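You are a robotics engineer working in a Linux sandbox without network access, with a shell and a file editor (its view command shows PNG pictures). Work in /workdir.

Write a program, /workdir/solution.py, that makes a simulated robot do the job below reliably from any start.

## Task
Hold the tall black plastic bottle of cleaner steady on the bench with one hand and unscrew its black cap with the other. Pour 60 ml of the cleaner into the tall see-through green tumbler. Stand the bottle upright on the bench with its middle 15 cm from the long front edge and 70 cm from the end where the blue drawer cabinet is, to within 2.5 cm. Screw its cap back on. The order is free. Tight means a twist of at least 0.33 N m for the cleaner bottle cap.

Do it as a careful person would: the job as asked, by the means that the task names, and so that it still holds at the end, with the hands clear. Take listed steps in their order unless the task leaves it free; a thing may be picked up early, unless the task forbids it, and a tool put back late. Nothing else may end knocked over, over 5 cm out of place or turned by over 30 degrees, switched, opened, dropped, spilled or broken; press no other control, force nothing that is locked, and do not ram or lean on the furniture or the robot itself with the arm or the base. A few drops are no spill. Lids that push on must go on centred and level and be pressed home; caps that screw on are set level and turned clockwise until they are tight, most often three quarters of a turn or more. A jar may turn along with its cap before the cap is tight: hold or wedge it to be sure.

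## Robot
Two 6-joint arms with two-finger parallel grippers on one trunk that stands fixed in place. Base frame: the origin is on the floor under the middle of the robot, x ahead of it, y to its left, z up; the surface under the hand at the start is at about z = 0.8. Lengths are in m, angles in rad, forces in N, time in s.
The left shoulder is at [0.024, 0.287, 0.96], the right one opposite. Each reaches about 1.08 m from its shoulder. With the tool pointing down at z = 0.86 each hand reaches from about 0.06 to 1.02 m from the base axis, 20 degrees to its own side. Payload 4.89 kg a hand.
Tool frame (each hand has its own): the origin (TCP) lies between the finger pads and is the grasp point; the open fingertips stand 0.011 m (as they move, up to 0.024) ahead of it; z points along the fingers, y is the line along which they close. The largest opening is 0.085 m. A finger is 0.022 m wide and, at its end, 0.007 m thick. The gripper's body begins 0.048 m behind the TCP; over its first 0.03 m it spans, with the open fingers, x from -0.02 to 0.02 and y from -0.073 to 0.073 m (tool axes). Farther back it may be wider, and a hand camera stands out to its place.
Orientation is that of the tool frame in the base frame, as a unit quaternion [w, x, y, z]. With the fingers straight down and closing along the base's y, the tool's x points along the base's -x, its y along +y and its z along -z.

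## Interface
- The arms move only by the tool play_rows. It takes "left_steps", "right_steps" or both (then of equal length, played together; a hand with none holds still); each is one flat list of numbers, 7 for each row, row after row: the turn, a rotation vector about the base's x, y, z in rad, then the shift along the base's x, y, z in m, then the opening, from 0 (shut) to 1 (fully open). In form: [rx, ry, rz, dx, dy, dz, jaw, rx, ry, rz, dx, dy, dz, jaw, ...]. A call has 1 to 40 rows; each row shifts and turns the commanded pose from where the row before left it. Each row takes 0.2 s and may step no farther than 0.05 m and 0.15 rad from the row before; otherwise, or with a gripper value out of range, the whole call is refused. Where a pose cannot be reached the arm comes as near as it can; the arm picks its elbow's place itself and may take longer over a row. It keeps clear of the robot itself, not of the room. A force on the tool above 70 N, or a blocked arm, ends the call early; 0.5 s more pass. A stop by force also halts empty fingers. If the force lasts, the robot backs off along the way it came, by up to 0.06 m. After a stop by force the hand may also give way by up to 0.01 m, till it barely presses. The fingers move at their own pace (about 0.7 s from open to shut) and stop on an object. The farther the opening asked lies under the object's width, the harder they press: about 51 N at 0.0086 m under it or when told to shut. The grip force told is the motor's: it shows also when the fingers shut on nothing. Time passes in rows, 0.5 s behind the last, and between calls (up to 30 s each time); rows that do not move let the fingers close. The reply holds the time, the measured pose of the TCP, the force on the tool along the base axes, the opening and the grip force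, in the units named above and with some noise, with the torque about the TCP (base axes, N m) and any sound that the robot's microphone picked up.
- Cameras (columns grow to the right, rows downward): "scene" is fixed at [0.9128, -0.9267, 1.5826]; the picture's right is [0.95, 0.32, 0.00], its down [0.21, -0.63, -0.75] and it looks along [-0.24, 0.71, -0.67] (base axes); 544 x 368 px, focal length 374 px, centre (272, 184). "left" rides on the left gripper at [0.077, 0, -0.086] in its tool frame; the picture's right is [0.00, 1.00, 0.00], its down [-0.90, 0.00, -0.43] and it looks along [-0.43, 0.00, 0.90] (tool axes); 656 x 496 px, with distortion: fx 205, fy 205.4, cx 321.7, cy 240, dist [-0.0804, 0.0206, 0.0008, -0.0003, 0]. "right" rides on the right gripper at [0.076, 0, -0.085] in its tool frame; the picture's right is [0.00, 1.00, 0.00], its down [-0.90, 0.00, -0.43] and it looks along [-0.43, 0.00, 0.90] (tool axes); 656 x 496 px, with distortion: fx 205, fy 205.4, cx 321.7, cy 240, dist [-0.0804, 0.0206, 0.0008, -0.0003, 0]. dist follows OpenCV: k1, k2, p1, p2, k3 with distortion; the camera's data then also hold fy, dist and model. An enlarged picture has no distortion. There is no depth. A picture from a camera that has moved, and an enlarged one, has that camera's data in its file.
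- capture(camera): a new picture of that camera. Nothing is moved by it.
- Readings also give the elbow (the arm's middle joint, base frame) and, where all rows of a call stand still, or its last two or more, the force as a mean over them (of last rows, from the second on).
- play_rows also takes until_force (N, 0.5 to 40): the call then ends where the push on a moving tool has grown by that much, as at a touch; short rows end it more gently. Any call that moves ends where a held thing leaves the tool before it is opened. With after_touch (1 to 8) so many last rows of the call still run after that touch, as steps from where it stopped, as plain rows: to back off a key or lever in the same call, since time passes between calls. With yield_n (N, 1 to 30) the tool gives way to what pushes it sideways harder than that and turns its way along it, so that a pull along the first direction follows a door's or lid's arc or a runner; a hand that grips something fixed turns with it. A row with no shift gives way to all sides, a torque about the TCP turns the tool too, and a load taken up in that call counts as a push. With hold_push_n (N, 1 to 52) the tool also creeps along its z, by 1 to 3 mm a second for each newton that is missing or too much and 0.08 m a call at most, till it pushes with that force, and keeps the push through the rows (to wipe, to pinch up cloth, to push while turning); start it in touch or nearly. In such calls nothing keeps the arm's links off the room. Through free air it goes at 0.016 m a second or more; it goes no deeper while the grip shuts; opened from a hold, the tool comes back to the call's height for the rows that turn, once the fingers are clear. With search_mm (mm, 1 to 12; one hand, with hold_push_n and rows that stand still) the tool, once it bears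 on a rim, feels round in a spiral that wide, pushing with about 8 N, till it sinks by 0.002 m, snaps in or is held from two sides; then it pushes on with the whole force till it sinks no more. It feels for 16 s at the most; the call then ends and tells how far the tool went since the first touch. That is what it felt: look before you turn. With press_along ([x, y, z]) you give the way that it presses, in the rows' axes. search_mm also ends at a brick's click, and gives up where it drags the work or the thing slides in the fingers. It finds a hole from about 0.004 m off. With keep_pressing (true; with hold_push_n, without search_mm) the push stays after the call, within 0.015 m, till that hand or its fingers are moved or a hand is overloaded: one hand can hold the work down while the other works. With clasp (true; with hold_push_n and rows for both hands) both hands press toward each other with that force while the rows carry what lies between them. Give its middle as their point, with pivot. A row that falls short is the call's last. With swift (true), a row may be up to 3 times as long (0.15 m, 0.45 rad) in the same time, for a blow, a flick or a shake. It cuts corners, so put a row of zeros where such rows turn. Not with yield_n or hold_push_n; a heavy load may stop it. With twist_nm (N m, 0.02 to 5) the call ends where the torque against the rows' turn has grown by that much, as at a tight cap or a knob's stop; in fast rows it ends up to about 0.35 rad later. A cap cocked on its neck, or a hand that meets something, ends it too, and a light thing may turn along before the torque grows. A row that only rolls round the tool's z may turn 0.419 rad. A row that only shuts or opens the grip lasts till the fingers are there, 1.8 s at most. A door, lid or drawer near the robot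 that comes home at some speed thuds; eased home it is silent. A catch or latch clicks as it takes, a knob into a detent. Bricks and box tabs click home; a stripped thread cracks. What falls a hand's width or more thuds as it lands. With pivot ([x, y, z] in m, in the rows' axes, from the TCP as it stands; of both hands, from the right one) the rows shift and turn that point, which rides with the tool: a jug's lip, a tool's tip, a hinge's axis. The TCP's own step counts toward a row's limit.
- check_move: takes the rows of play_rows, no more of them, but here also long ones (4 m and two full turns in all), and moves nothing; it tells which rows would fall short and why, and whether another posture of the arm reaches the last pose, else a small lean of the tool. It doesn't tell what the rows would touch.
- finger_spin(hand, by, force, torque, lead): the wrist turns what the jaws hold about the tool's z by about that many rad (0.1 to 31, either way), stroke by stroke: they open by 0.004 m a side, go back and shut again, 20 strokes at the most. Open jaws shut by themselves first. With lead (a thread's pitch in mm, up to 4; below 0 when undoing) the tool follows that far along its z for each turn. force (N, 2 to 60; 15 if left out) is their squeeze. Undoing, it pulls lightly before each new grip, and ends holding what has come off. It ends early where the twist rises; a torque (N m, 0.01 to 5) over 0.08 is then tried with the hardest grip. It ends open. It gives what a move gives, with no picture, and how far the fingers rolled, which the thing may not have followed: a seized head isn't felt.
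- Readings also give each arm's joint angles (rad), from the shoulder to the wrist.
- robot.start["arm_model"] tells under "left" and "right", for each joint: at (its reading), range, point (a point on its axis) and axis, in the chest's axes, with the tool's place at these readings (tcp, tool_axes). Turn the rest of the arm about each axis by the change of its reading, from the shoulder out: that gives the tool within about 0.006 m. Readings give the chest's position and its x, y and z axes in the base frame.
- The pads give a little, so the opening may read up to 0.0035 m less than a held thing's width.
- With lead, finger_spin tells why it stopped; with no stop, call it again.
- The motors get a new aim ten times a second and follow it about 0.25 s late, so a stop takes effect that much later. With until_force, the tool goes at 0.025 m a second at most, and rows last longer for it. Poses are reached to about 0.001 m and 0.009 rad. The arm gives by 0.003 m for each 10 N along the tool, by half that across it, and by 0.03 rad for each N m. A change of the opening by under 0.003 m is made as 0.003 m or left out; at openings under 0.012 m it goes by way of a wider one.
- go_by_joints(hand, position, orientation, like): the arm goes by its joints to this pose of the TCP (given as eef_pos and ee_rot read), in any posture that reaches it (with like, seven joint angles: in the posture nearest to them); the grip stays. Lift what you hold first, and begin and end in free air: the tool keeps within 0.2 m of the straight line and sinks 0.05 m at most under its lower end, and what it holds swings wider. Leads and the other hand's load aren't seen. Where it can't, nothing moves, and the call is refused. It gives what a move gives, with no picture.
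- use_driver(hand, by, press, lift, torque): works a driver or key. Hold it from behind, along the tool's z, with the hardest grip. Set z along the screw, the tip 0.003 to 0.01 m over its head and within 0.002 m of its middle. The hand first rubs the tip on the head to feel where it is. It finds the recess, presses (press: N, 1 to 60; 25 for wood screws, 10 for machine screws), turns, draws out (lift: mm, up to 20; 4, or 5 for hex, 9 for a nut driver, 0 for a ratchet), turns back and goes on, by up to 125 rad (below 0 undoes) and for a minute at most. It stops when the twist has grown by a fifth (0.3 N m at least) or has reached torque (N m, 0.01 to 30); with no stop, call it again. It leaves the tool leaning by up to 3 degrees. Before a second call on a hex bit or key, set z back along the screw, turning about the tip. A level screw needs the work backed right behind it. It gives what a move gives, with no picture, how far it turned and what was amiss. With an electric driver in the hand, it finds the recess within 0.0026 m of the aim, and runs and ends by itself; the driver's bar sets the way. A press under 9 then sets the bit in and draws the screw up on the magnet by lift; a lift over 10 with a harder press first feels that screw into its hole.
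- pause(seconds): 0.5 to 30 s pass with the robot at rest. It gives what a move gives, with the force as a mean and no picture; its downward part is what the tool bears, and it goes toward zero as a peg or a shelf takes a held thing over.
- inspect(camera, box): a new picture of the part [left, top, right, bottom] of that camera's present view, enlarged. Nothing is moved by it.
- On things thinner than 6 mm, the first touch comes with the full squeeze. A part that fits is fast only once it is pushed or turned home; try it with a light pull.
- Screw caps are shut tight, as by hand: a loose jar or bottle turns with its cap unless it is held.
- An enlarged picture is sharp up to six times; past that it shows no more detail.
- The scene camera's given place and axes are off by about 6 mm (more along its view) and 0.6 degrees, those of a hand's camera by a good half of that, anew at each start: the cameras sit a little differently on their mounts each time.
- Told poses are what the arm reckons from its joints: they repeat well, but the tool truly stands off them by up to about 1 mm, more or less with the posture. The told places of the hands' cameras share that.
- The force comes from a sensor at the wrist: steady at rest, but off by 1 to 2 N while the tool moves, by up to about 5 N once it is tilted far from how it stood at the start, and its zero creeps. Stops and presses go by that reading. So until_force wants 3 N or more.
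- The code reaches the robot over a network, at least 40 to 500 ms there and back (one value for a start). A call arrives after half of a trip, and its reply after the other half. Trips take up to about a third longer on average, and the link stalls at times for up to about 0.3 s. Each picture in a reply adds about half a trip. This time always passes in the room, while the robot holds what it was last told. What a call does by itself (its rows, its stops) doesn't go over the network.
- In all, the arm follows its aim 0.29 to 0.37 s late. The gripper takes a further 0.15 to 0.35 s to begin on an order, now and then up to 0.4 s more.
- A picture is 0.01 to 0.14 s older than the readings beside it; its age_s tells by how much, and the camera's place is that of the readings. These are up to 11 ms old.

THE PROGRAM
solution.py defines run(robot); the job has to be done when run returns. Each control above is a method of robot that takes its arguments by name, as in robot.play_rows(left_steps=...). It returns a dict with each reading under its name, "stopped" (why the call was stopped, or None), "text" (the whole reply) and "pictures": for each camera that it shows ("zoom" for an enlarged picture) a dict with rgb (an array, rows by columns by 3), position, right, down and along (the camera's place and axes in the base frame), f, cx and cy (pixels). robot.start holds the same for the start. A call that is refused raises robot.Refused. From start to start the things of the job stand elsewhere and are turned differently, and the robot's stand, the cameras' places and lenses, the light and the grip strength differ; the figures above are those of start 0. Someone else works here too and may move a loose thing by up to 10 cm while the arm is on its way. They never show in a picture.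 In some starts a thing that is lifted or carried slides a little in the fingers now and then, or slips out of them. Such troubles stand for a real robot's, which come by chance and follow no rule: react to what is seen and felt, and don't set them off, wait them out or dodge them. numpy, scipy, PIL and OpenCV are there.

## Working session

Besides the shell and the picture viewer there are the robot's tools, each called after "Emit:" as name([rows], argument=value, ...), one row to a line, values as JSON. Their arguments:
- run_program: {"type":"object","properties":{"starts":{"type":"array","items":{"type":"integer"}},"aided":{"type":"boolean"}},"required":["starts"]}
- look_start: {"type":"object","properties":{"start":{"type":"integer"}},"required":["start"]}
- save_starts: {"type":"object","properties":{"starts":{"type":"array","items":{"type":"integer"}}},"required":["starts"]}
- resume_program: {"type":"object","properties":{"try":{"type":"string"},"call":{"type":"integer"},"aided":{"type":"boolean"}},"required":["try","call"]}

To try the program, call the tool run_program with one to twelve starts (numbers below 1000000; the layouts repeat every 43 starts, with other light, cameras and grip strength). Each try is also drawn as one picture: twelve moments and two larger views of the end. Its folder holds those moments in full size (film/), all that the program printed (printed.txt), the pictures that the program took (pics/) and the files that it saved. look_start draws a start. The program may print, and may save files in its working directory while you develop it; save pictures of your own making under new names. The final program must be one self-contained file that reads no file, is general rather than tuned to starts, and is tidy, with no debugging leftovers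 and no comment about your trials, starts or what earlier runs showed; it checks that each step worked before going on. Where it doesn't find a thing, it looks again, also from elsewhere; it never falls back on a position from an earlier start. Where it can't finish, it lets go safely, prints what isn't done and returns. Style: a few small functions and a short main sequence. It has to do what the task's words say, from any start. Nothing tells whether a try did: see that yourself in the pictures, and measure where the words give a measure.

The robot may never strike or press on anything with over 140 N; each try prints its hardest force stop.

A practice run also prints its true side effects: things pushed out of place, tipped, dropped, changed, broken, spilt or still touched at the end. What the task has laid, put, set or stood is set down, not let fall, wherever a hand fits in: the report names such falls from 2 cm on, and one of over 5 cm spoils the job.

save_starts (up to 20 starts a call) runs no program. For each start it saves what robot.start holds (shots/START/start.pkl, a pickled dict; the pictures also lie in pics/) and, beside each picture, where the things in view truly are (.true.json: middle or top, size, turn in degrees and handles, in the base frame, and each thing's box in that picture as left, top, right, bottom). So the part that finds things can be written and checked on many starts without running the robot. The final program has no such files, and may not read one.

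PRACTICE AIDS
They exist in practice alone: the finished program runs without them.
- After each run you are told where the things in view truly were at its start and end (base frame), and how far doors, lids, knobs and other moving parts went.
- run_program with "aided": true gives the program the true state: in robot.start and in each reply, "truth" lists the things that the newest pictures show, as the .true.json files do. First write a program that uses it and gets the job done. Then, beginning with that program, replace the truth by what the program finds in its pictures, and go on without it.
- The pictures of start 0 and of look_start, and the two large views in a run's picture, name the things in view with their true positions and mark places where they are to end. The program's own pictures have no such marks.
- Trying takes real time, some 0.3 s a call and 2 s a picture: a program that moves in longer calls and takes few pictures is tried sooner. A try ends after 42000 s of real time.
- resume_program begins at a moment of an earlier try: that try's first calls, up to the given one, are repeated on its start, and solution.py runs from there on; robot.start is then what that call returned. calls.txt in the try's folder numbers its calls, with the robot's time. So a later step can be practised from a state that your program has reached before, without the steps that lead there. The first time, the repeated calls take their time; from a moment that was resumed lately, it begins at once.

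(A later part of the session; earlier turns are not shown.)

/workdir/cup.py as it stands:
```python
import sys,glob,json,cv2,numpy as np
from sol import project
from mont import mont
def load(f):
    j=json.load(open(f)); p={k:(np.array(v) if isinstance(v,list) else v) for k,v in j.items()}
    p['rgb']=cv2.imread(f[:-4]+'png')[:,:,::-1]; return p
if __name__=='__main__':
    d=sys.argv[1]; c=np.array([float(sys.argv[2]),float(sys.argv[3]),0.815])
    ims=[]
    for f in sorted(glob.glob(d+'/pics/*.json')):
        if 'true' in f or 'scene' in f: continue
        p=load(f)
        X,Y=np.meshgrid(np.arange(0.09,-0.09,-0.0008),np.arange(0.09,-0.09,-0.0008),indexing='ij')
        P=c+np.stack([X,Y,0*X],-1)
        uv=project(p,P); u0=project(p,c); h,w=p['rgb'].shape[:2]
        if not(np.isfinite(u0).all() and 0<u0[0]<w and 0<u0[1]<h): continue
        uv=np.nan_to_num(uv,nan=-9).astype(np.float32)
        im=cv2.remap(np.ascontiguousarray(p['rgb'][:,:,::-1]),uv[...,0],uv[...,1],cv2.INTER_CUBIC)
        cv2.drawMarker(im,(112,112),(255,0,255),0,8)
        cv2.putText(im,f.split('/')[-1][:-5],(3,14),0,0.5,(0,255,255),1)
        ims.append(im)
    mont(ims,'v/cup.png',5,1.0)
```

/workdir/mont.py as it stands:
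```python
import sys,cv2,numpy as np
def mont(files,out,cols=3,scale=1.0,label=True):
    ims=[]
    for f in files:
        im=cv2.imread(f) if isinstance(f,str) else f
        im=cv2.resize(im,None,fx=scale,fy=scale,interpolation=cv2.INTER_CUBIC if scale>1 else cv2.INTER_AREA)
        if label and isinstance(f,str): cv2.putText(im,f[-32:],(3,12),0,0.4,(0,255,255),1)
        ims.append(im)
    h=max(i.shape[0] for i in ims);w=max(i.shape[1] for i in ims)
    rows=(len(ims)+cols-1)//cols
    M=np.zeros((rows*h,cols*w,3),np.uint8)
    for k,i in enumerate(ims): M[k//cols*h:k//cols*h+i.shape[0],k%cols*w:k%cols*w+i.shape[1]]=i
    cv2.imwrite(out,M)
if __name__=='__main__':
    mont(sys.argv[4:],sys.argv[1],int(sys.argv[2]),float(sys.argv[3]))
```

Emit:
run_program(starts=[117,118,119,120,121,122,123,124,125,126,127,128])

```text
start 117: the program ran to its end; ended at 344 s after 152 calls; force stops 0; side effects: none; picture: runs/050_start117/film.png
truly, at the start (base frame, m): cleaner bottle middle [0.534, -0.085, 0.882], turned -41.0 degrees; rinse tumbler middle [0.897, 0.018, 0.846], turned -90.0 degrees; front bench strip top [0.48, -0.15, 0.8], turned -90.0 degrees; cleaner bottle cap middle [0.534, -0.085, 0.962], turned -41.0 degrees; spout cap middle [0.868, -0.465, 0.931], turned -90.0 degrees; wooden clay tool middle [0.774, -0.299, 0.805], turned -94.0 degrees
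truly, at the end (base frame, m): cleaner bottle middle [0.476, -0.252, 0.882], turned -58.0 degrees; rinse tumbler middle [0.897, 0.018, 0.846], turned -90.0 degrees; front bench strip top [0.48, -0.15, 0.8], turned -90.0 degrees; cleaner bottle cap middle [0.476, -0.252, 0.962], turned -62.0 degrees; airbrush handle middle [0.707, -0.076, 0.806], turned -6.0 degrees; big cleaning brush middle [0.739, -0.23, 0.804], turned -4.0 degrees; small cleaning brush middle [0.724, -0.217, 0.803], turned -51.0 degrees; airbrush body middle [0.756, -0.097, 0.808], turned 101.0 degrees; air valve middle [0.736, -0.031, 0.806], turned 51.0 degrees; small plastic cup middle [0.767, -0.152, 0.816], turned -90.0 degrees; paper towel middle [0.775, -0.132, 0.803], its own corners [[0.65, 0.006, 0.8], [0.647, -0.248, 0.8], [0.899, -0.277, 0.8], [0.894, -0.01, 0.833]], 100% lying open; needle guide middle [0.779, -0.039, 0.803], turned -174.0 degrees; wooden clay tool middle [0.774, -0.299, 0.805], turned -94.0 degrees; blue paintbrush middle [0.789, -0.236, 0.803], turned -58.0 degrees; steel pick middle [0.781, -0.317, 0.803], turned -85.0 degrees; sculpting spatula middle [0.789, -0.328, 0.802], turned -84.0 degrees
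truly, parts that move: turntable plate turns from 0 (shut) to 360 (open) degrees: 0 at the start, 0 to 0 on the way, 0 at the end; spray trigger slides from 0 (shut) to 3 (open) mm: -0 at the start, -0 to -0 on the way, -0 at the end; regulator knob turns from 0 (shut) to 280 (open) degrees: 0 at the start, 0 to 0 on the way, 0 at the end; drain lever turns from 0 (shut) to 90 (open) degrees: -0 at the start, -0 to -0 on the way, -0 at the end; compressor power key slides from 0 (shut) to 2 (open) mm: -0 at the start, -0 to -0 on the way, -0 at the end; pliers handle turns from 0 (shut) to 28 (open) degrees: -0 at the start, -0 to -0 on the way, -0 at the end
Poured 60 ml.
Done.

start 118: the program ran to its end; ended at 365 s after 151 calls; force stops 0; side effects: none; picture: runs/050_start118/film.png
truly, at the start (base frame, m): cleaner bottle middle [0.605, -0.007, 0.882], turned 43.0 degrees; rinse tumbler middle [0.947, 0.119, 0.846], turned -90.0 degrees; front bench strip top [0.53, -0.05, 0.8], turned -90.0 degrees; cleaner bottle cap middle [0.605, -0.007, 0.962], turned 43.0 degrees
truly, at the end (base frame, m): cleaner bottle middle [0.54, -0.151, 0.882], turned 50.0 degrees; rinse tumbler middle [0.947, 0.119, 0.846], turned -90.0 degrees; front bench strip top [0.53, -0.05, 0.8], turned -90.0 degrees; cleaner bottle cap middle [0.54, -0.151, 0.962], turned 31.0 degrees; airbrush handle middle [0.757, 0.024, 0.806], turned -6.0 degrees; big cleaning brush middle [0.789, -0.13, 0.804], turned -4.0 degrees; small cleaning brush middle [0.774, -0.117, 0.803], turned -51.0 degrees; airbrush body middle [0.806, 0.003, 0.808], turned 101.0 degrees; air valve middle [0.786, 0.069, 0.806], turned 51.0 degrees; small plastic cup middle [0.817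, -0.052, 0.816], turned -90.0 degrees; paper towel middle [0.825, -0.031, 0.803], its own corners [[0.7, 0.106, 0.8], [0.697, -0.148, 0.8], [0.949, -0.177, 0.8], [0.944, 0.09, 0.833]], 100% lying open; needle guide middle [0.829, 0.061, 0.803], turned -174.0 degrees; wooden clay tool middle [0.824, -0.199, 0.805], turned -94.0 degrees; blue paintbrush middle [0.839, -0.136, 0.803], turned -58.0 degrees; steel pick middle [0.831, -0.217, 0.803], turned -85.0 degrees; sculpting spatula middle [0.839, -0.227, 0.802], turned -84.0 degrees
truly, parts that move: turntable plate turns from 0 (shut) to 360 (open) degrees: 0 at the start, 0 to 0 on the way, 0 at the end; pliers handle turns from 0 (shut) to 28 (open) degrees: -0 at the start, -0 to -0 on the way, -0 at the end; regulator knob turns from 0 (shut) to 280 (open) degrees: 0 at the start, 0 to 0 on the way, 0 at the end; spray trigger slides from 0 (shut) to 3 (open) mm: -0 at the start, -0 to -0 on the way, -0 at the end
Poured 62 ml.
Done.

start 119: the program ran to its end; ended at 322 s after 150 calls; force stops 0; side effects: none; picture: runs/050_start119/film.png
truly, at the start (base frame, m): cleaner bottle middle [0.505, -0.006, 0.882], turned 131.0 degrees; rinse tumbler middle [0.897, 0.118, 0.846], turned -90.0 degrees; front bench strip top [0.48, -0.05, 0.8], turned -90.0 degrees; cleaner bottle cap middle [0.505, -0.006, 0.962], turned 131.0 degrees
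truly, at the end (base frame, m): cleaner bottle middle [0.481, -0.157, 0.882], turned 122.0 degrees; rinse tumbler middle [0.897, 0.118, 0.846], turned -90.0 degrees; front bench strip top [0.48, -0.05, 0.8], turned -90.0 degrees; cleaner bottle cap middle [0.481, -0.157, 0.962], turned 117.0 degrees; airbrush handle middle [0.707, 0.024, 0.806], turned -6.0 degrees; big cleaning brush middle [0.739, -0.13, 0.804], turned -4.0 degrees; small cleaning brush middle [0.724, -0.117, 0.803], turned -51.0 degrees; airbrush body middle [0.756, 0.003, 0.808], turned 101.0 degrees; air valve middle [0.736, 0.069, 0.806], turned 51.0 degrees; small plastic cup middle [0.767, -0.053, 0.816], turned -5.0 degrees; paper towel middle [0.775, -0.032, 0.803], its own corners [[0.65, 0.106, 0.8], [0.647, -0.148, 0.8], [0.899, -0.177, 0.8], [0.894, 0.09, 0.833]], 100% lying open; wooden clay tool middle [0.774, -0.199, 0.805], turned -94.0 degrees; needle guide middle [0.779, 0.061, 0.803], turned -174.0 degrees; blue paintbrush middle [0.789, -0.135, 0.803], turned -57.0 degrees; steel pick middle [0.781, -0.217, 0.803], turned -85.0 degrees; sculpting spatula middle [0.789, -0.228, 0.802], turned -84.0 degrees
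truly, parts that move: turntable plate turns from 0 (shut) to 360 (open) degrees: 0 at the start, 0 to 0 on the way, 0 at the end; regulator knob turns from 0 (shut) to 280 (open) degrees: 0 at the start, 0 to 0 on the way, 0 at the end; drain lever turns from 0 (shut) to 90 (open) degrees: -0 at the start, -0 to -0 on the way, -0 at the end; spray trigger slides from 0 (shut) to 3 (open) mm: -0 at the start, -0 to -0 on the way, -0 at the end; compressor power key slides from 0 (shut) to 2 (open) mm: -0 at the start, -0 to -0 on the way, -0 at the end; pliers handle turns from 0 (shut) to 28 (open) degrees: -0 at the start, -0 to -0 on the way, -0 at the end
Poured 62 ml.
Done.

start 120: the program ran to its end; ended at 592 s after 235 calls; force stops 0; side effects: none; picture: runs/050_start120/film.png
truly, at the start (base frame, m): cleaner bottle middle [0.621, -0.063, 0.882], turned 172.0 degrees; rinse tumbler middle [0.997, 0.069, 0.846], turned -90.0 degrees; front bench strip top [0.58, -0.1, 0.8], turned -90.0 degrees; cleaner bottle cap middle [0.621, -0.063, 0.962], turned 172.0 degrees
truly, at the end (base frame, m): cleaner bottle middle [0.583, -0.207, 0.882], turned 158.0 degrees; rinse tumbler middle [0.997, 0.069, 0.846], turned -90.0 degrees; front bench strip top [0.58, -0.1, 0.8], turned -90.0 degrees; cleaner bottle cap middle [0.583, -0.207, 0.962], turned 25.0 degrees; airbrush handle middle [0.807, -0.026, 0.806], turned -6.0 degrees; big cleaning brush middle [0.839, -0.18, 0.804], turned -4.0 degrees; airbrush body middle [0.856, -0.047, 0.808], turned 101.0 degrees; air valve middle [0.836, 0.019, 0.806], turned 51.0 degrees; small plastic cup middle [0.867, -0.102, 0.816], turned -90.0 degrees; paper towel middle [0.875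, -0.081, 0.803], its own corners [[0.75, 0.056, 0.8], [0.747, -0.198, 0.8], [0.999, -0.227, 0.8], [0.994, 0.04, 0.833]], 100% lying open; wooden clay tool middle [0.874, -0.249, 0.805], turned -94.0 degrees; needle guide middle [0.879, 0.011, 0.803], turned -174.0 degrees; blue paintbrush middle [0.889, -0.186, 0.803], turned -58.0 degrees; steel pick middle [0.881, -0.267, 0.803], turned -85.0 degrees; sculpting spatula middle [0.889, -0.277, 0.802], turned -84.0 degrees; needle case middle [0.884, 0.095, 0.808], turned 69.0 degrees
truly, parts that move: turntable plate turns from 0 (shut) to 360 (open) degrees: 0 at the start, 0 to 0 on the way, 0 at the end; spray trigger slides from 0 (shut) to 3 (open) mm: -0 at the start, -0 to -0 on the way, -0 at the end; pliers handle turns from 0 (shut) to 28 (open) degrees: -0 at the start, -0 to -0 on the way, -0 at the end; top drawer slides from 0 (shut) to 315 (open) mm: 0 at the start, 0 to 0 on the way, 0 at the end
Poured 59 ml.
The cap has to be picked up: the right hand lost its hold.
Done.

start 121: the program ran to its end; ended at 316 s after 148 calls; force stops 0; side effects: none; picture: runs/050_start121/film.png
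truly, at the start (base frame, m): cleaner bottle middle [0.553, -0.032, 0.882], turned 49.0 degrees; rinse tumbler middle [0.947, 0.068, 0.846], turned -90.0 degrees; front bench strip top [0.53, -0.1, 0.8], turned -90.0 degrees; cleaner bottle cap middle [0.553, -0.032, 0.962], turned 49.0 degrees
truly, at the end (base frame, m): cleaner bottle middle [0.531, -0.202, 0.882], turned 50.0 degrees; rinse tumbler middle [0.947, 0.068, 0.846], turned -90.0 degrees; front bench strip top [0.53, -0.1, 0.8], turned -90.0 degrees; cleaner bottle cap middle [0.531, -0.202, 0.962], turned 44.0 degrees; airbrush handle middle [0.757, -0.026, 0.806], turned -6.0 degrees; big cleaning brush middle [0.789, -0.18, 0.804], turned -4.0 degrees; airbrush body middle [0.806, -0.047, 0.808], turned 101.0 degrees; air valve middle [0.786, 0.019, 0.806], turned 51.0 degrees; small plastic cup middle [0.817, -0.102, 0.816], turned -90.0 degrees; paper towel middle [0.825, -0.082, 0.803], its own corners [[0.7, 0.056, 0.8], [0.697, -0.198, 0.8], [0.949, -0.227, 0.8], [0.944, 0.04, 0.833]], 100% lying open; needle guide middle [0.829, 0.011, 0.803], turned -174.0 degrees; wooden clay tool middle [0.824, -0.249, 0.805], turned -94.0 degrees; blue paintbrush middle [0.839, -0.186, 0.803], turned -58.0 degrees; steel pick middle [0.831, -0.267, 0.803], turned -85.0 degrees; sculpting spatula middle [0.839, -0.278, 0.802], turned -84.0 degrees; needle case middle [0.834, 0.094, 0.808], turned 69.0 degrees
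truly, parts that move: turntable plate turns from 0 (shut) to 360 (open) degrees: 0 at the start, 0 to 0 on the way, 0 at the end; spray trigger slides from 0 (shut) to 3 (open) mm: -0 at the start, -0 to -0 on the way, -0 at the end; regulator knob turns from 0 (shut) to 280 (open) degrees: 0 at the start, 0 to 0 on the way, 0 at the end; compressor power key slides from 0 (shut) to 2 (open) mm: -0 at the start, -0 to -0 on the way, -0 at the end; pliers handle turns from 0 (shut) to 28 (open) degrees: -0 at the start, -0 to -0 on the way, -0 at the end
Poured 60 ml.
Done.

start 122: the program ran to its end; ended at 410 s after 229 calls; force stops 0; side effects: none; picture: runs/050_start122/film.png
truly, at the start (base frame, m): cleaner bottle middle [0.587, 0.089, 0.882], turned -67.0 degrees; rinse tumbler middle [0.947, 0.219, 0.846], turned -90.0 degrees; front bench strip top [0.53, 0.05, 0.8], turned -90.0 degrees; cleaner bottle cap middle [0.587, 0.089, 0.962], turned -67.0 degrees
truly, at the end (base frame, m): cleaner bottle middle [0.531, -0.044, 0.882], turned -64.0 degrees; rinse tumbler middle [0.947, 0.219, 0.846], turned -90.0 degrees; front bench strip top [0.53, 0.05, 0.8], turned -90.0 degrees; cleaner bottle cap middle [0.531, -0.044, 0.962], turned -124.0 degrees; airbrush handle middle [0.757, 0.124, 0.806], turned -6.0 degrees; big cleaning brush middle [0.789, -0.03, 0.804], turned -4.0 degrees; airbrush body middle [0.806, 0.103, 0.808], turned 101.0 degrees; air valve middle [0.786, 0.169, 0.806], turned 51.0 degrees; small plastic cup middle [0.817, 0.048, 0.816], turned -90.0 degrees; paper towel middle [0.825, 0.069, 0.803], its own corners [[0.7, 0.206, 0.8], [0.697, -0.048, 0.8], [0.949, -0.077, 0.8], [0.944, 0.19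, 0.833]], 100% lying open; needle guide middle [0.829, 0.161, 0.803], turned -174.0 degrees; wooden clay tool middle [0.824, -0.099, 0.805], turned -94.0 degrees; blue paintbrush middle [0.839, -0.036, 0.803], turned -58.0 degrees; steel pick middle [0.831, -0.117, 0.803], turned -85.0 degrees; sculpting spatula middle [0.839, -0.127, 0.802], turned -84.0 degrees; needle case middle [0.834, 0.245, 0.808], turned 69.0 degrees
truly, parts that move: turntable plate turns from 0 (shut) to 360 (open) degrees: 0 at the start, 0 to 0 on the way, 0 at the end; regulator knob turns from 0 (shut) to 280 (open) degrees: 0 at the start, 0 to 0 on the way, 0 at the end; spray trigger slides from 0 (shut) to 3 (open) mm: -0 at the start, -0 to -0 on the way, -0 at the end; pliers handle turns from 0 (shut) to 28 (open) degrees: -0 at the start, -0 to -0 on the way, -0 at the end
Poured 61 ml.
Done.

start 123: the program ran to its end; ended at 304 s after 147 calls; force stops 0; side effects: none; picture: runs/050_start123/film.png
truly, at the start (base frame, m): cleaner bottle middle [0.465, -0.033, 0.882], turned -166.0 degrees; rinse tumbler middle [0.847, 0.068, 0.846], turned -90.0 degrees; front bench strip top [0.43, -0.1, 0.8], turned -90.0 degrees; cleaner bottle cap middle [0.465, -0.033, 0.962], turned -166.0 degrees; spout cap middle [0.818, -0.415, 0.931], turned -90.0 degrees; wooden clay tool middle [0.724, -0.249, 0.805], turned -94.0 degrees; sculpting spatula middle [0.739, -0.278, 0.802], turned -84.0 degrees; steel pick middle [0.731, -0.267, 0.803], turned -85.0 degrees; pliers handle middle [0.754, -0.298, 0.806], turned to -0.0 degrees (shut 0.0, open 28.0); small cleaning brush middle [0.674, -0.167, 0.803], turned -51.0 degrees; big cleaning brush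 middle [0.689, -0.18, 0.804], turned -4.0 degrees; pliers middle [0.747, -0.314, 0.805], turned -73.0 degrees; small plastic cup middle [0.717, -0.102, 0.816], turned -90.0 degrees; blue paintbrush middle [0.739, -0.186, 0.803], turned -58.0 degrees; paper scrap middle [0.792, -0.236, 0.801], its own corners [[0.781, -0.223, 0.8], [0.781, -0.246, 0.801], [0.805, -0.248, 0.801], [0.799, -0.232, 0.8]], 100% lying open; makeup sponge middle [0.788, -0.204, 0.806]
truly, at the end (base frame, m): cleaner bottle middle [0.439, -0.205, 0.882], turned -166.0 degrees; rinse tumbler middle [0.847, 0.068, 0.846], turned -90.0 degrees; front bench strip top [0.43, -0.1, 0.8], turned -90.0 degrees; cleaner bottle cap middle [0.439, -0.205, 0.962], turned 173.0 degrees; airbrush handle middle [0.657, -0.026, 0.806], turned -6.0 degrees; big cleaning brush middle [0.689, -0.18, 0.804], turned -4.0 degrees; airbrush body middle [0.706, -0.047, 0.808], turned 101.0 degrees; air valve middle [0.686, 0.019, 0.806], turned 51.0 degrees; small plastic cup middle [0.717, -0.102, 0.816], turned -90.0 degrees; paper towel middle [0.725, -0.082, 0.803], its own corners [[0.6, 0.056, 0.8], [0.597, -0.198, 0.8], [0.849, -0.227, 0.8], [0.844, 0.04, 0.833]], 100% lying open; wooden clay tool middle [0.724, -0.249, 0.805], turned -94.0 degrees; needle guide middle [0.729, 0.011, 0.803], turned -174.0 degrees; blue paintbrush middle [0.739, -0.186, 0.803], turned -58.0 degrees; steel pick middle [0.731, -0.267, 0.803], turned -85.0 degrees; sculpting spatula middle [0.739, -0.278, 0.802], turned -84.0 degrees; needle case middle [0.734, 0.094, 0.808], turned 69.0 degrees
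truly, parts that move: pliers handle turns from 0 (shut) to 28 (open) degrees: -0 at the start, -0 to -0 on the way, -0 at the end; turntable plate turns from 0 (shut) to 360 (open) degrees: 0 at the start, 0 to 0 on the way, 0 at the end; spray trigger slides from 0 (shut) to 3 (open) mm: -0 at the start, -0 to -0 on the way, -0 at the end; regulator knob turns from 0 (shut) to 280 (open) degrees: 0 at the start, 0 to 0 on the way, 0 at the end; drain lever turns from 0 (shut) to 90 (open) degrees: -0 at the start, -0 to -0 on the way, -0 at the end; compressor power key slides from 0 (shut) to 2 (open) mm: -0 at the start, -0 to -0 on the way, -0 at the end
Poured 61 ml.
Done.

start 124: the program ran to its end; ended at 340 s after 148 calls; force stops 0; side effects: none; picture: runs/050_start124/film.png
truly, at the start (base frame, m): cleaner bottle middle [0.649, 0.033, 0.882], turned -137.0 degrees; rinse tumbler middle [1.047, 0.168, 0.846], turned -90.0 degrees; front bench strip top [0.63, 0.0, 0.8], turned -90.0 degrees; cleaner bottle cap middle [0.649, 0.033, 0.962], turned -137.0 degrees; airbrush handle middle [0.857, 0.074, 0.806], turned -6.0 degrees
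truly, at the end (base frame, m): cleaner bottle middle [0.631, -0.103, 0.882], turned -134.0 degrees; rinse tumbler middle [1.047, 0.168, 0.846], turned -90.0 degrees; front bench strip top [0.63, 0.0, 0.8], turned -90.0 degrees; cleaner bottle cap middle [0.631, -0.103, 0.962], turned -148.0 degrees; airbrush handle middle [0.857, 0.074, 0.806], turned -6.0 degrees; big cleaning brush middle [0.889, -0.08, 0.804], turned -4.0 degrees; small cleaning brush middle [0.874, -0.067, 0.803], turned -51.0 degrees; airbrush body middle [0.906, 0.053, 0.808], turned 101.0 degrees; air valve middle [0.886, 0.119, 0.806], turned 51.0 degrees; small plastic cup middle [0.917, -0.002, 0.816], turned -90.0 degrees; paper towel middle [0.925, 0.018, 0.803], its own corners [[0.8, 0.156, 0.8], [0.797, -0.098, 0.8], [1.049, -0.127, 0.8], [1.044, 0.14, 0.833]], 100% lying open; wooden clay tool middle [0.924, -0.149, 0.805], turned -94.0 degrees; needle guide middle [0.929, 0.111, 0.803], turned -174.0 degrees; blue paintbrush middle [0.939, -0.086, 0.803], turned -58.0 degrees; steel pick middle [0.931, -0.167, 0.803], turned -85.0 degrees; sculpting spatula middle [0.939, -0.178, 0.802], turned -84.0 degrees
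truly, parts that move: turntable plate turns from 0 (shut) to 360 (open) degrees: 0 at the start, 0 to 0 on the way, 0 at the end; spray trigger slides from 0 (shut) to 3 (open) mm: -0 at the start, -0 to -0 on the way, -0 at the end; pliers handle turns from 0 (shut) to 28 (open) degrees: -0 at the start, -0 to -0 on the way, -0 at the end
Poured 59 ml.
Done.

start 125: the program ran to its end; ended at 377 s after 148 calls; force stops 0; side effects: none; picture: runs/050_start125/film.png
truly, at the start (base frame, m): cleaner bottle middle [0.554, 0.069, 0.882], turned -14.0 degrees; rinse tumbler middle [0.897, 0.168, 0.846], turned -90.0 degrees; front bench strip top [0.48, 0.0, 0.8], turned -90.0 degrees; cleaner bottle cap middle [0.554, 0.069, 0.962], turned -14.0 degrees; wooden clay tool middle [0.774, -0.149, 0.805], turned -94.0 degrees; spout cap middle [0.868, -0.315, 0.931], turned -90.0 degrees; big cleaning brush middle [0.739, -0.08, 0.804], turned -4.0 degrees; sculpting spatula middle [0.789, -0.178, 0.802], turned -84.0 degrees; steel pick middle [0.781, -0.167, 0.803], turned -85.0 degrees; pliers handle middle [0.804, -0.198, 0.806], turned to -0.0 degrees (shut 0.0, open 28.0); pliers middle [0.797, -0.214, 0.805], turned -73.0 degrees
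truly, at the end (base frame, m): cleaner bottle middle [0.482, -0.102, 0.882], turned -22.0 degrees; rinse tumbler middle [0.897, 0.168, 0.846], turned -90.0 degrees; front bench strip top [0.48, 0.0, 0.8], turned -90.0 degrees; cleaner bottle cap middle [0.482, -0.102, 0.962], turned -33.0 degrees; airbrush handle middle [0.707, 0.074, 0.806], turned -6.0 degrees; big cleaning brush middle [0.739, -0.08, 0.804], turned -4.0 degrees; small cleaning brush middle [0.724, -0.067, 0.803], turned -51.0 degrees; airbrush body middle [0.756, 0.053, 0.808], turned 101.0 degrees; air valve middle [0.736, 0.119, 0.806], turned 51.0 degrees; small plastic cup middle [0.767, -0.002, 0.816], turned -90.0 degrees; paper towel middle [0.775, 0.018, 0.803], its own corners [[0.65, 0.156, 0.8], [0.647, -0.098, 0.8], [0.899, -0.127, 0.8], [0.894, 0.14, 0.833]], 100% lying open; needle guide middle [0.779, 0.111, 0.803], turned -174.0 degrees; wooden clay tool middle [0.774, -0.149, 0.805], turned -94.0 degrees; blue paintbrush middle [0.789, -0.086, 0.803], turned -58.0 degrees; steel pick middle [0.781, -0.167, 0.803], turned -85.0 degrees; sculpting spatula middle [0.789, -0.178, 0.802], turned -84.0 degrees
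truly, parts that move: pliers handle turns from 0 (shut) to 28 (open) degrees: -0 at the start, -0 to -0 on the way, -0 at the end; turntable plate turns from 0 (shut) to 360 (open) degrees: 0 at the start, 0 to 0 on the way, 0 at the end; regulator knob turns from 0 (shut) to 280 (open) degrees: 0 at the start, 0 to 0 on the way, 0 at the end; spray trigger slides from 0 (shut) to 3 (open) mm: -0 at the start, -0 to -0 on the way, -0 at the end
Poured 60 ml.
Done.

start 126: the program ran to its end; ended at 308 s after 148 calls; force stops 0; side effects: none; picture: runs/050_start126/film.png
truly, at the start (base frame, m): cleaner bottle middle [0.563, -0.018, 0.882], turned 144.0 degrees; rinse tumbler middle [0.947, 0.118, 0.846], turned -90.0 degrees; front bench strip top [0.53, -0.05, 0.8], turned -90.0 degrees; cleaner bottle cap middle [0.563, -0.018, 0.962], turned 144.0 degrees
truly, at the end (base frame, m): cleaner bottle middle [0.529, -0.158, 0.882], turned 144.0 degrees; rinse tumbler middle [0.947, 0.118, 0.846], turned -90.0 degrees; front bench strip top [0.53, -0.05, 0.8], turned -90.0 degrees; cleaner bottle cap middle [0.529, -0.158, 0.962], turned 133.0 degrees; airbrush handle middle [0.757, 0.024, 0.806], turned -6.0 degrees; big cleaning brush middle [0.789, -0.13, 0.804], turned -4.0 degrees; airbrush body middle [0.806, 0.003, 0.808], turned 101.0 degrees; air valve middle [0.786, 0.069, 0.806], turned 51.0 degrees; small plastic cup middle [0.817, -0.052, 0.816], turned -90.0 degrees; paper towel middle [0.825, -0.032, 0.803], its own corners [[0.7, 0.106, 0.8], [0.697, -0.148, 0.8], [0.949, -0.177, 0.8], [0.944, 0.09, 0.833]], 100% lying open; wooden clay tool middle [0.824, -0.199, 0.805], turned -94.0 degrees; needle guide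 middle [0.829, 0.061, 0.803], turned -174.0 degrees; blue paintbrush middle [0.839, -0.136, 0.803], turned -58.0 degrees; steel pick middle [0.831, -0.217, 0.803], turned -85.0 degrees; sculpting spatula middle [0.839, -0.228, 0.802], turned -84.0 degrees; needle case middle [0.834, 0.144, 0.808], turned 69.0 degrees
truly, parts that move: turntable plate turns from 0 (shut) to 360 (open) degrees: 0 at the start, 0 to 0 on the way, 0 at the end; regulator knob turns from 0 (shut) to 280 (open) degrees: 0 at the start, 0 to 0 on the way, 0 at the end; spray trigger slides from 0 (shut) to 3 (open) mm: -0 at the start, -0 to -0 on the way, -0 at the end; pliers handle turns from 0 (shut) to 28 (open) degrees: -0 at the start, -0 to -0 on the way, -0 at the end
Poured 61 ml.
Done.

start 127: the program ran to its end; ended at 296 s after 155 calls; force stops 0; side effects: cleaner bottle tipped; spilled 102 ml or g; something was spilt; picture: runs/050_start127/film.png
truly, at the start (base frame, m): cleaner bottle middle [0.564, 0.006, 0.882], turned 147.0 degrees; rinse tumbler middle [0.947, 0.118, 0.846], turned -90.0 degrees; front bench strip top [0.53, -0.05, 0.8], turned -90.0 degrees; cleaner bottle cap middle [0.564, 0.006, 0.962], turned 147.0 degrees
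truly, at the end (base frame, m): cleaner bottle middle [0.661, -0.062, 0.833], turned 180.0 degrees; rinse tumbler middle [0.947, 0.118, 0.846], turned -90.0 degrees; front bench strip top [0.53, -0.05, 0.8], turned -90.0 degrees; cleaner bottle cap middle [0.546, -0.532, 0.806], turned 142.0 degrees; blank toy head middle [0.78, -0.685, 0.914], turned -90.0 degrees; blank vinyl toy middle [0.78, -0.685, 0.855], turned -90.0 degrees; turntable plate middle [0.78, -0.686, 0.819], turned to 0.0 degrees (shut 0.0, open 360.0); painting turntable middle [0.78, -0.685, 0.807], turned -90.0 degrees; airbrush handle middle [0.757, 0.024, 0.806], turned -6.0 degrees; unsanded toy head middle [0.95, -0.505, 0.89], turned -80.0 degrees; air valve middle [0.786, 0.069, 0.806], turned 51.0 degrees; unsanded vinyl toy middle [0.95, -0.505, 0.831], turned -80.0 degrees; spout cap middle [0.918, -0.365, 0.931], turned -90.0 degrees; pliers middle [0.847, -0.264, 0.805], turned -73.0 degrees; needle case middle [0.834, 0.144, 0.808], turned 69.0 degrees; chuck nut middle [0.814, 0.075, 0.804], turned 179.0 degrees
truly, parts that move: turntable plate turns from 0 (shut) to 360 (open) degrees: 0 at the start, 0 to 0 on the way, 0 at the end; spray trigger slides from 0 (shut) to 3 (open) mm: -0 at the start, -0 to -0 on the way, -0 at the end; regulator knob turns from 0 (shut) to 280 (open) degrees: 0 at the start, 0 to 0 on the way, 0 at the end; pliers handle turns from 0 (shut) to 28 (open) degrees: -0 at the start, -0 to -0 on the way, -0 at the end
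Taking the bottle again: the left hand lost its hold.
Trouble: the left hand could not take the bottle.
Trouble: the bottle was not found standing.
Not done: pouring 60 ml, screwing the cap on, leaving the bottle at its place.

start 128: the program ran to its end; ended at 409 s after 187 calls; force stops 0; side effects: none; picture: runs/050_start128/film.png
truly, at the start (base frame, m): cleaner bottle middle [0.521, 0.035, 0.882], turned 160.0 degrees; rinse tumbler middle [0.897, 0.168, 0.846], turned -90.0 degrees; front bench strip top [0.48, 0.0, 0.8], turned -90.0 degrees; cleaner bottle cap middle [0.521, 0.035, 0.962], turned 160.0 degrees
truly, at the end (base frame, m): cleaner bottle middle [0.479, -0.102, 0.882], turned 159.0 degrees; rinse tumbler middle [0.897, 0.168, 0.846], turned -90.0 degrees; front bench strip top [0.48, 0.0, 0.8], turned -90.0 degrees; cleaner bottle cap middle [0.479, -0.102, 0.962], turned 161.0 degrees; airbrush handle middle [0.707, 0.074, 0.806], turned -6.0 degrees; big cleaning brush middle [0.739, -0.08, 0.804], turned -4.0 degrees; airbrush body middle [0.756, 0.053, 0.808], turned 101.0 degrees; air valve middle [0.736, 0.119, 0.806], turned 51.0 degrees; small plastic cup middle [0.767, -0.003, 0.816], turned -139.0 degrees; paper towel middle [0.775, 0.018, 0.803], its own corners [[0.65, 0.156, 0.8], [0.647, -0.098, 0.8], [0.899, -0.127, 0.8], [0.894, 0.14, 0.833]], 100% lying open; needle guide middle [0.779, 0.111, 0.803], turned -174.0 degrees; wooden clay tool middle [0.774, -0.149, 0.805], turned -94.0 degrees; blue paintbrush middle [0.789, -0.086, 0.803], turned -58.0 degrees; steel pick middle [0.781, -0.167, 0.803], turned -85.0 degrees; sculpting spatula middle [0.789, -0.178, 0.802], turned -84.0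 degrees; needle case middle [0.784, 0.194, 0.808], turned 69.0 degrees
truly, parts that move: turntable plate turns from 0 (shut) to 360 (open) degrees: 0 at the start, 0 to 0 on the way, 0 at the end; regulator knob turns from 0 (shut) to 280 (open) degrees: 0 at the start, 0 to 0 on the way, 0 at the end; spray trigger slides from 0 (shut) to 3 (open) mm: -0 at the start, -0 to -0 on the way, -0 at the end; pliers handle turns from 0 (shut) to 28 (open) degrees: -0 at the start, -0 to -0 on the way, -0 at the end
Taking the bottle again: the right hand lost its hold.
Poured 61 ml.
Done.
```

```bash
cd /workdir; cut -c1-250 runs/050_start127/calls.txt | sed -n '108,200p'; ls runs/050_start127/pics | grep png | tail -25; ls runs/050_start127/film
```

```text
108 207.1 s play_rows
109 208.8 s play_rows
110 211.6 s play_rows
111 212.7 s play_rows
112 212.9 s capture
113 214.2 s play_rows
114 214.6 s capture
115 216.1 s play_rows
116 216.3 s capture
117 217.8 s play_rows
118 219.4 s play_rows
119 219.6 s capture
120 223.8 s play_rows
121 225.5 s play_rows
122 227.1 s play_rows
123 229.8 s play_rows
124 231.0 s play_rows
125 231.2 s capture
126 232.7 s play_rows
127 233.0 s capture
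128 234.5 s play_rows
129 236.0 s play_rows
130 236.3 s capture
131 240.4 s play_rows
132 242.0 s play_rows
133 243.7 s play_rows
134 246.4 s play_rows
135 247.6 s play_rows
136 250.3 s play_rows
137 252.5 s play_rows
138 252.7 s capture
139 255.4 s play_rows
140 255.7 s capture
141 258.0 s play_rows
142 258.2 s capture
143 260.8 s play_rows
144 261.1 s capture
145 264.2 s play_rows
146 264.4 s capture
147 269.0 s play_rows
148 269.3 s capture
149 273.3 s play_rows
150 282.3 s play_rows
151 287.8 s play_rows
152 289.4 s play_rows
153 292.1 s play_rows
154 293.3 s play_rows
155 296.0 s play_rows
019_right.png
021_right.png
024_right.png
027_right.png
058_right.png
060_right.png
100_right.png
118_right.png
120_right.png
123_right.png
126_right.png
130_right.png
137_right.png
139_right.png
141_right.png
144_right.png
151_right.png
153_right.png
157_right.png
166_right.png
168_right.png
170_right.png
172_right.png
175_right.png
177_right.png
00_0s.png
01_17s.png
02_36s.png
03_48s.png
04_68s.png
05_86s.png
06_103s.png
07_122s.png
08_189s.png
09_212s.png
10_250s.png
11_296s.png
```

View /workdir/runs/050_start127/film.png

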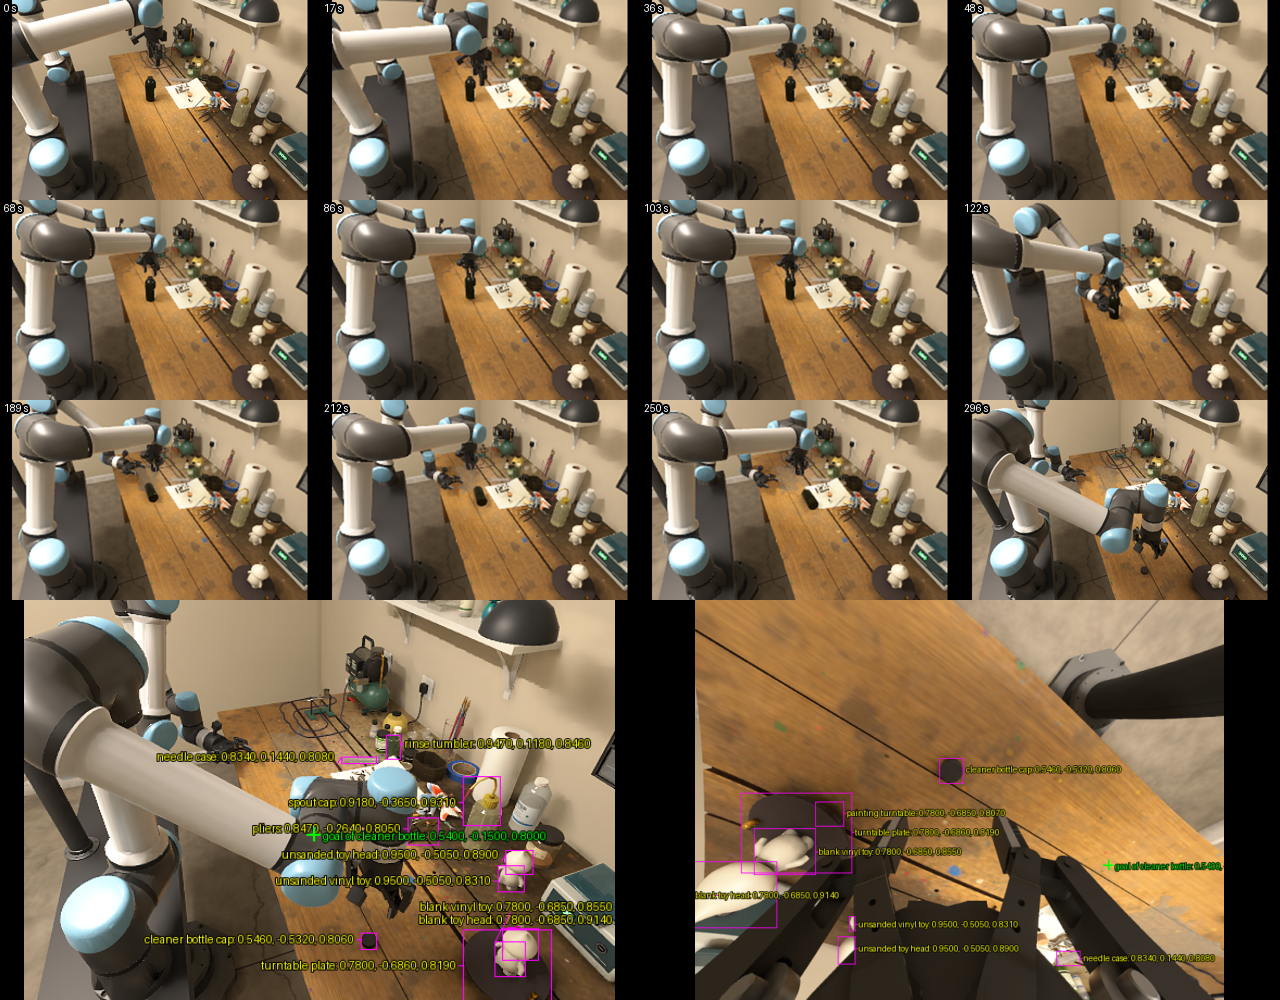

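```bash
cd /workdir; sed -n '88,108p' runs/050_start127/calls.txt; ls -t x*.py | head -8; ls runs | tail -40 | tr '\n' ' '; for f in $(ls -t x*.py | head -4); do echo "== $f"; cat $f; done; cat exp.sh
```

```text
88 171.1 s play_rows
89 174.1 s play_rows
90 178.2 s play_rows
91 180.6 s play_rows
92 182.1 s play_rows
93 184.6 s play_rows
94 188.8 s play_rows
95 189.1 s capture
96 190.6 s play_rows
97 190.8 s capture
98 192.9 s play_rows
99 194.5 s play_rows
100 194.8 s capture
101 196.7 s play_rows
102 197.8 s play_rows
103 198.1 s capture
104 199.4 s play_rows
105 201.0 s play_rows
106 201.2 s capture
107 205.3 s play_rows
108 207.1 s play_rows
x15.py
x14.py
x13.py
x12.py
x11.py
x10.py
x9.py
x8.py
041_start140 042_start140 043_start140 044_start140 045_start140 046_start140 047_start100 047_start101 047_start114 047_start177 047_start182 047_start183 048_start102 048_start103 048_start105 048_start106 048_start107 048_start108 048_start109 048_start111 048_start112 048_start113 048_start115 048_start116 049_start109 049_start111 049_start134 049_start138 050_start117 050_start118 050_start119 050_start120 050_start121 050_start122 050_start123 050_start124 050_start125 050_start126 050_start127 050_start128 == x15.py
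WANT = 0.002
def run(robot):
    global LIP_BACK
    rig = resumed(robot, left=BODY_OPENING / FULL_OPENING, right=0.0)
    here, axes = rig.pose("left")
    rest = float(np.arccos(axes[2, 0]))
    rim = here - pour_pose(np.zeros(3), MOUTH, rest)[0]
    LIP_BACK = WANT
    rig.move("left", *pour_pose(rim, MOUTH, rest), step=0.003)
    rig.call("pause", seconds=3)
    volume = 250
    for shape in ([1, 1, 1], [1, 2, 2, 1], [1, 1, 1]):
        top = tilt_for(volume - 8, BRISK_HEAD)
        up = list(rest + (top - rest) * np.cumsum([0] + shape) / sum(shape))
        rig.play("left", [pour_pose(rim, MOUTH, t) for t in [rest] * 2 + up])
        for k in range(6):
            robot.inspect(camera="left", box=[100, 0, 365, 200])
        rig.play("left", [pour_pose(rim, MOUTH, t) for t in up[-2::-1]])
        rig.call("pause", seconds=3)
        volume -= 21
== x14.py
LIP_BACK = -0.001
def run(robot):
    global LIP_BACK
    rig = resumed(robot, left=BODY_OPENING / FULL_OPENING, right=0.0)
    here, axes = rig.pose("left")
    rest = float(np.arccos(axes[2, 0]))
    want, LIP_BACK = LIP_BACK, 0.004
    rim = here - pour_pose(np.zeros(3), MOUTH, rest)[0]
    LIP_BACK = want
    rig.move("left", *pour_pose(rim, MOUTH, rest), step=0.003)
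    volume = 250
    for k in range(3):
        tilts = plan_dip(volume, rest, 25)
        up = list(tilts[:np.argmax(tilts) + 1])
        _b.print(up)
        rig.play("left", [pour_pose(rim, MOUTH, t) for t in [rest] * 2 + up])
        for k in range(4):
            robot.inspect(camera="left", box=[100, 0, 365, 200])
        rig.play("left", [pour_pose(rim, MOUTH, t) for t in up[-2::-1]])
        rig.call("pause", seconds=3)
        volume -= 17
== x13.py
def run(robot):
    rig = resumed(robot, left=BODY_OPENING / FULL_OPENING, right=0.0)
    here, axes = rig.pose("left")
    rest = float(np.arccos(axes[2, 0]))
    rim = here - pour_pose(np.zeros(3), MOUTH, rest)[0]
    volume = 250
    for head in (0.0045, 0.0062, 0.008):
        tilt = tilt_for(volume - 5, head)
        rig.play("left", [pour_pose(rim, MOUTH, t) for t in np.r_[rest, np.linspace(rest, tilt, 4), tilt, tilt]])
        for k in range(2):
            robot.inspect(camera="left", box=[130, 5, 350, 171])
        rig.play("left", [pour_pose(rim, MOUTH, t) for t in np.linspace(tilt, rest, 4)[1:]])
        robot.inspect(camera="left", box=[130, 5, 350, 171])
        rig.call("pause", seconds=3)
        volume -= {0.0045: 10, 0.0062: 20, 0.008: 30}[head]
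== x12.py
def cup(robot, tag):
    r = robot.capture(camera="scene")
    t = {x["name"]: x for x in r.get("truth", [])}
    c = t.get("small plastic cup")
    _b.print(tag, c and (c["centre"], c["yaw"], c["tilt"]), t.get("paper towel", {}).get("centre"), t.get("rinse tumbler"))

def run(robot):
    _b.print(robot.start["text"][:900])
    for k in range(6):
        robot.inspect(camera="left", box=[60, 120, 390, 370])
        cup(robot, f"after {k}")
        if k > 1: robot.pause(seconds=0.5)
cd /workdir; cat src/[a-f]_*.py > sol.py; cat sol.py src/z_dev.py $1 > solution.py; python3 -c "import solution"; rm -f log.txt
```

```bash
cd /workdir; python3 lv3.py v/a.png runs/050_start119:0.897,0.118 runs/050_start128:0.897,0.168 runs/050_start117:0.897,0.018 runs/050_start118:0.947,0.119 runs/050_start120:0.997,0.069 runs/050_start121:0.947,0.068 runs/050_start122:0.947,0.219 runs/050_start123:0.847,0.068 runs/050_start124:1.047,0.168 runs/050_start125:0.897,0.168 runs/050_start126:0.947,0.118
```

```text
tart119/pics/127_zoom.json 0.27 [1.3 2.2 4.2] 20.64 0.28
tart119/pics/131_zoom.json 0.23 [1.3 2.2 4.5] 20.64 0.35
tart119/pics/144_zoom.json 0.29 [1.2 1.9 4.5] 62.07 0.70
tart128/pics/174_zoom.json 0.29 [0.3 0.4 1.2] 31.26 0.40
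tart128/pics/188_zoom.json 0.33 [0.3 0.4 1.2] 61.25 0.70
tart117/pics/134_zoom.json 0.32 [-2.1 -3.4  3.5] 33.57 0.51
tart117/pics/147_zoom.json 0.31 [-2.1 -3.4  3. ] 60.97 0.73
tart118/pics/129_zoom.json 0.32 [ 0.3  0.4 -2.8] 20.00 0.24
tart118/pics/132_zoom.json 0.18 [ 0.   0.  -2.8] 24.52 0.53
tart118/pics/146_zoom.json 0.29 [ 0.   0.  -2.5] 61.52 0.67
tart120/pics/128_zoom.json 0.26 [-0.4 -0.6  0. ] 33.34 0.40
tart120/pics/141_zoom.json 0.27 [-1.1 -1.9 -0.2] 58.52 0.70
tart121/pics/127_zoom.json 0.3 [-0.8 -1.3  0.8] 25.18 0.52
tart121/pics/141_zoom.json 0.31 [-1.  -1.7  0.8] 60.15 0.70
tart122/pics/205_zoom.json 0.34 [-0.9 -1.5  1.8] 17.69 0.25
tart122/pics/208_zoom.json 0.23 [-1.  -1.7  2. ] 17.49 0.42
tart122/pics/212_zoom.json 0.3 [-0.8 -1.3  2. ] 17.90 0.24
tart122/pics/225_zoom.json 0.31 [-0.7 -1.3  1.8] 60.42 0.68
tart123/pics/128_zoom.json 0.33 [-3.8 -6.4  3.2] 42.71 0.80
tart123/pics/142_zoom.json 0.34 [-4.  -6.6  3.2] 61.80 0.74
tart124/pics/128_zoom.json 0.46 [3.7 6.3 1.5] 26.07 0.36
tart124/pics/141_zoom.json 0.4 [3.8 6.5 1.5] 58.52 0.65
tart125/pics/131_zoom.json 0.24 [0.5 0.9 0. ] 27.85 0.46
tart125/pics/145_zoom.json 0.31 [0.5 0.9 0.2] 59.88 0.75
tart126/pics/127_zoom.json 0.33 [0.6 1.1 0.2] 54.50 0.64
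tart126/pics/141_zoom.json 0.35 [0.8 1.3 0.2] 61.80 0.63
```

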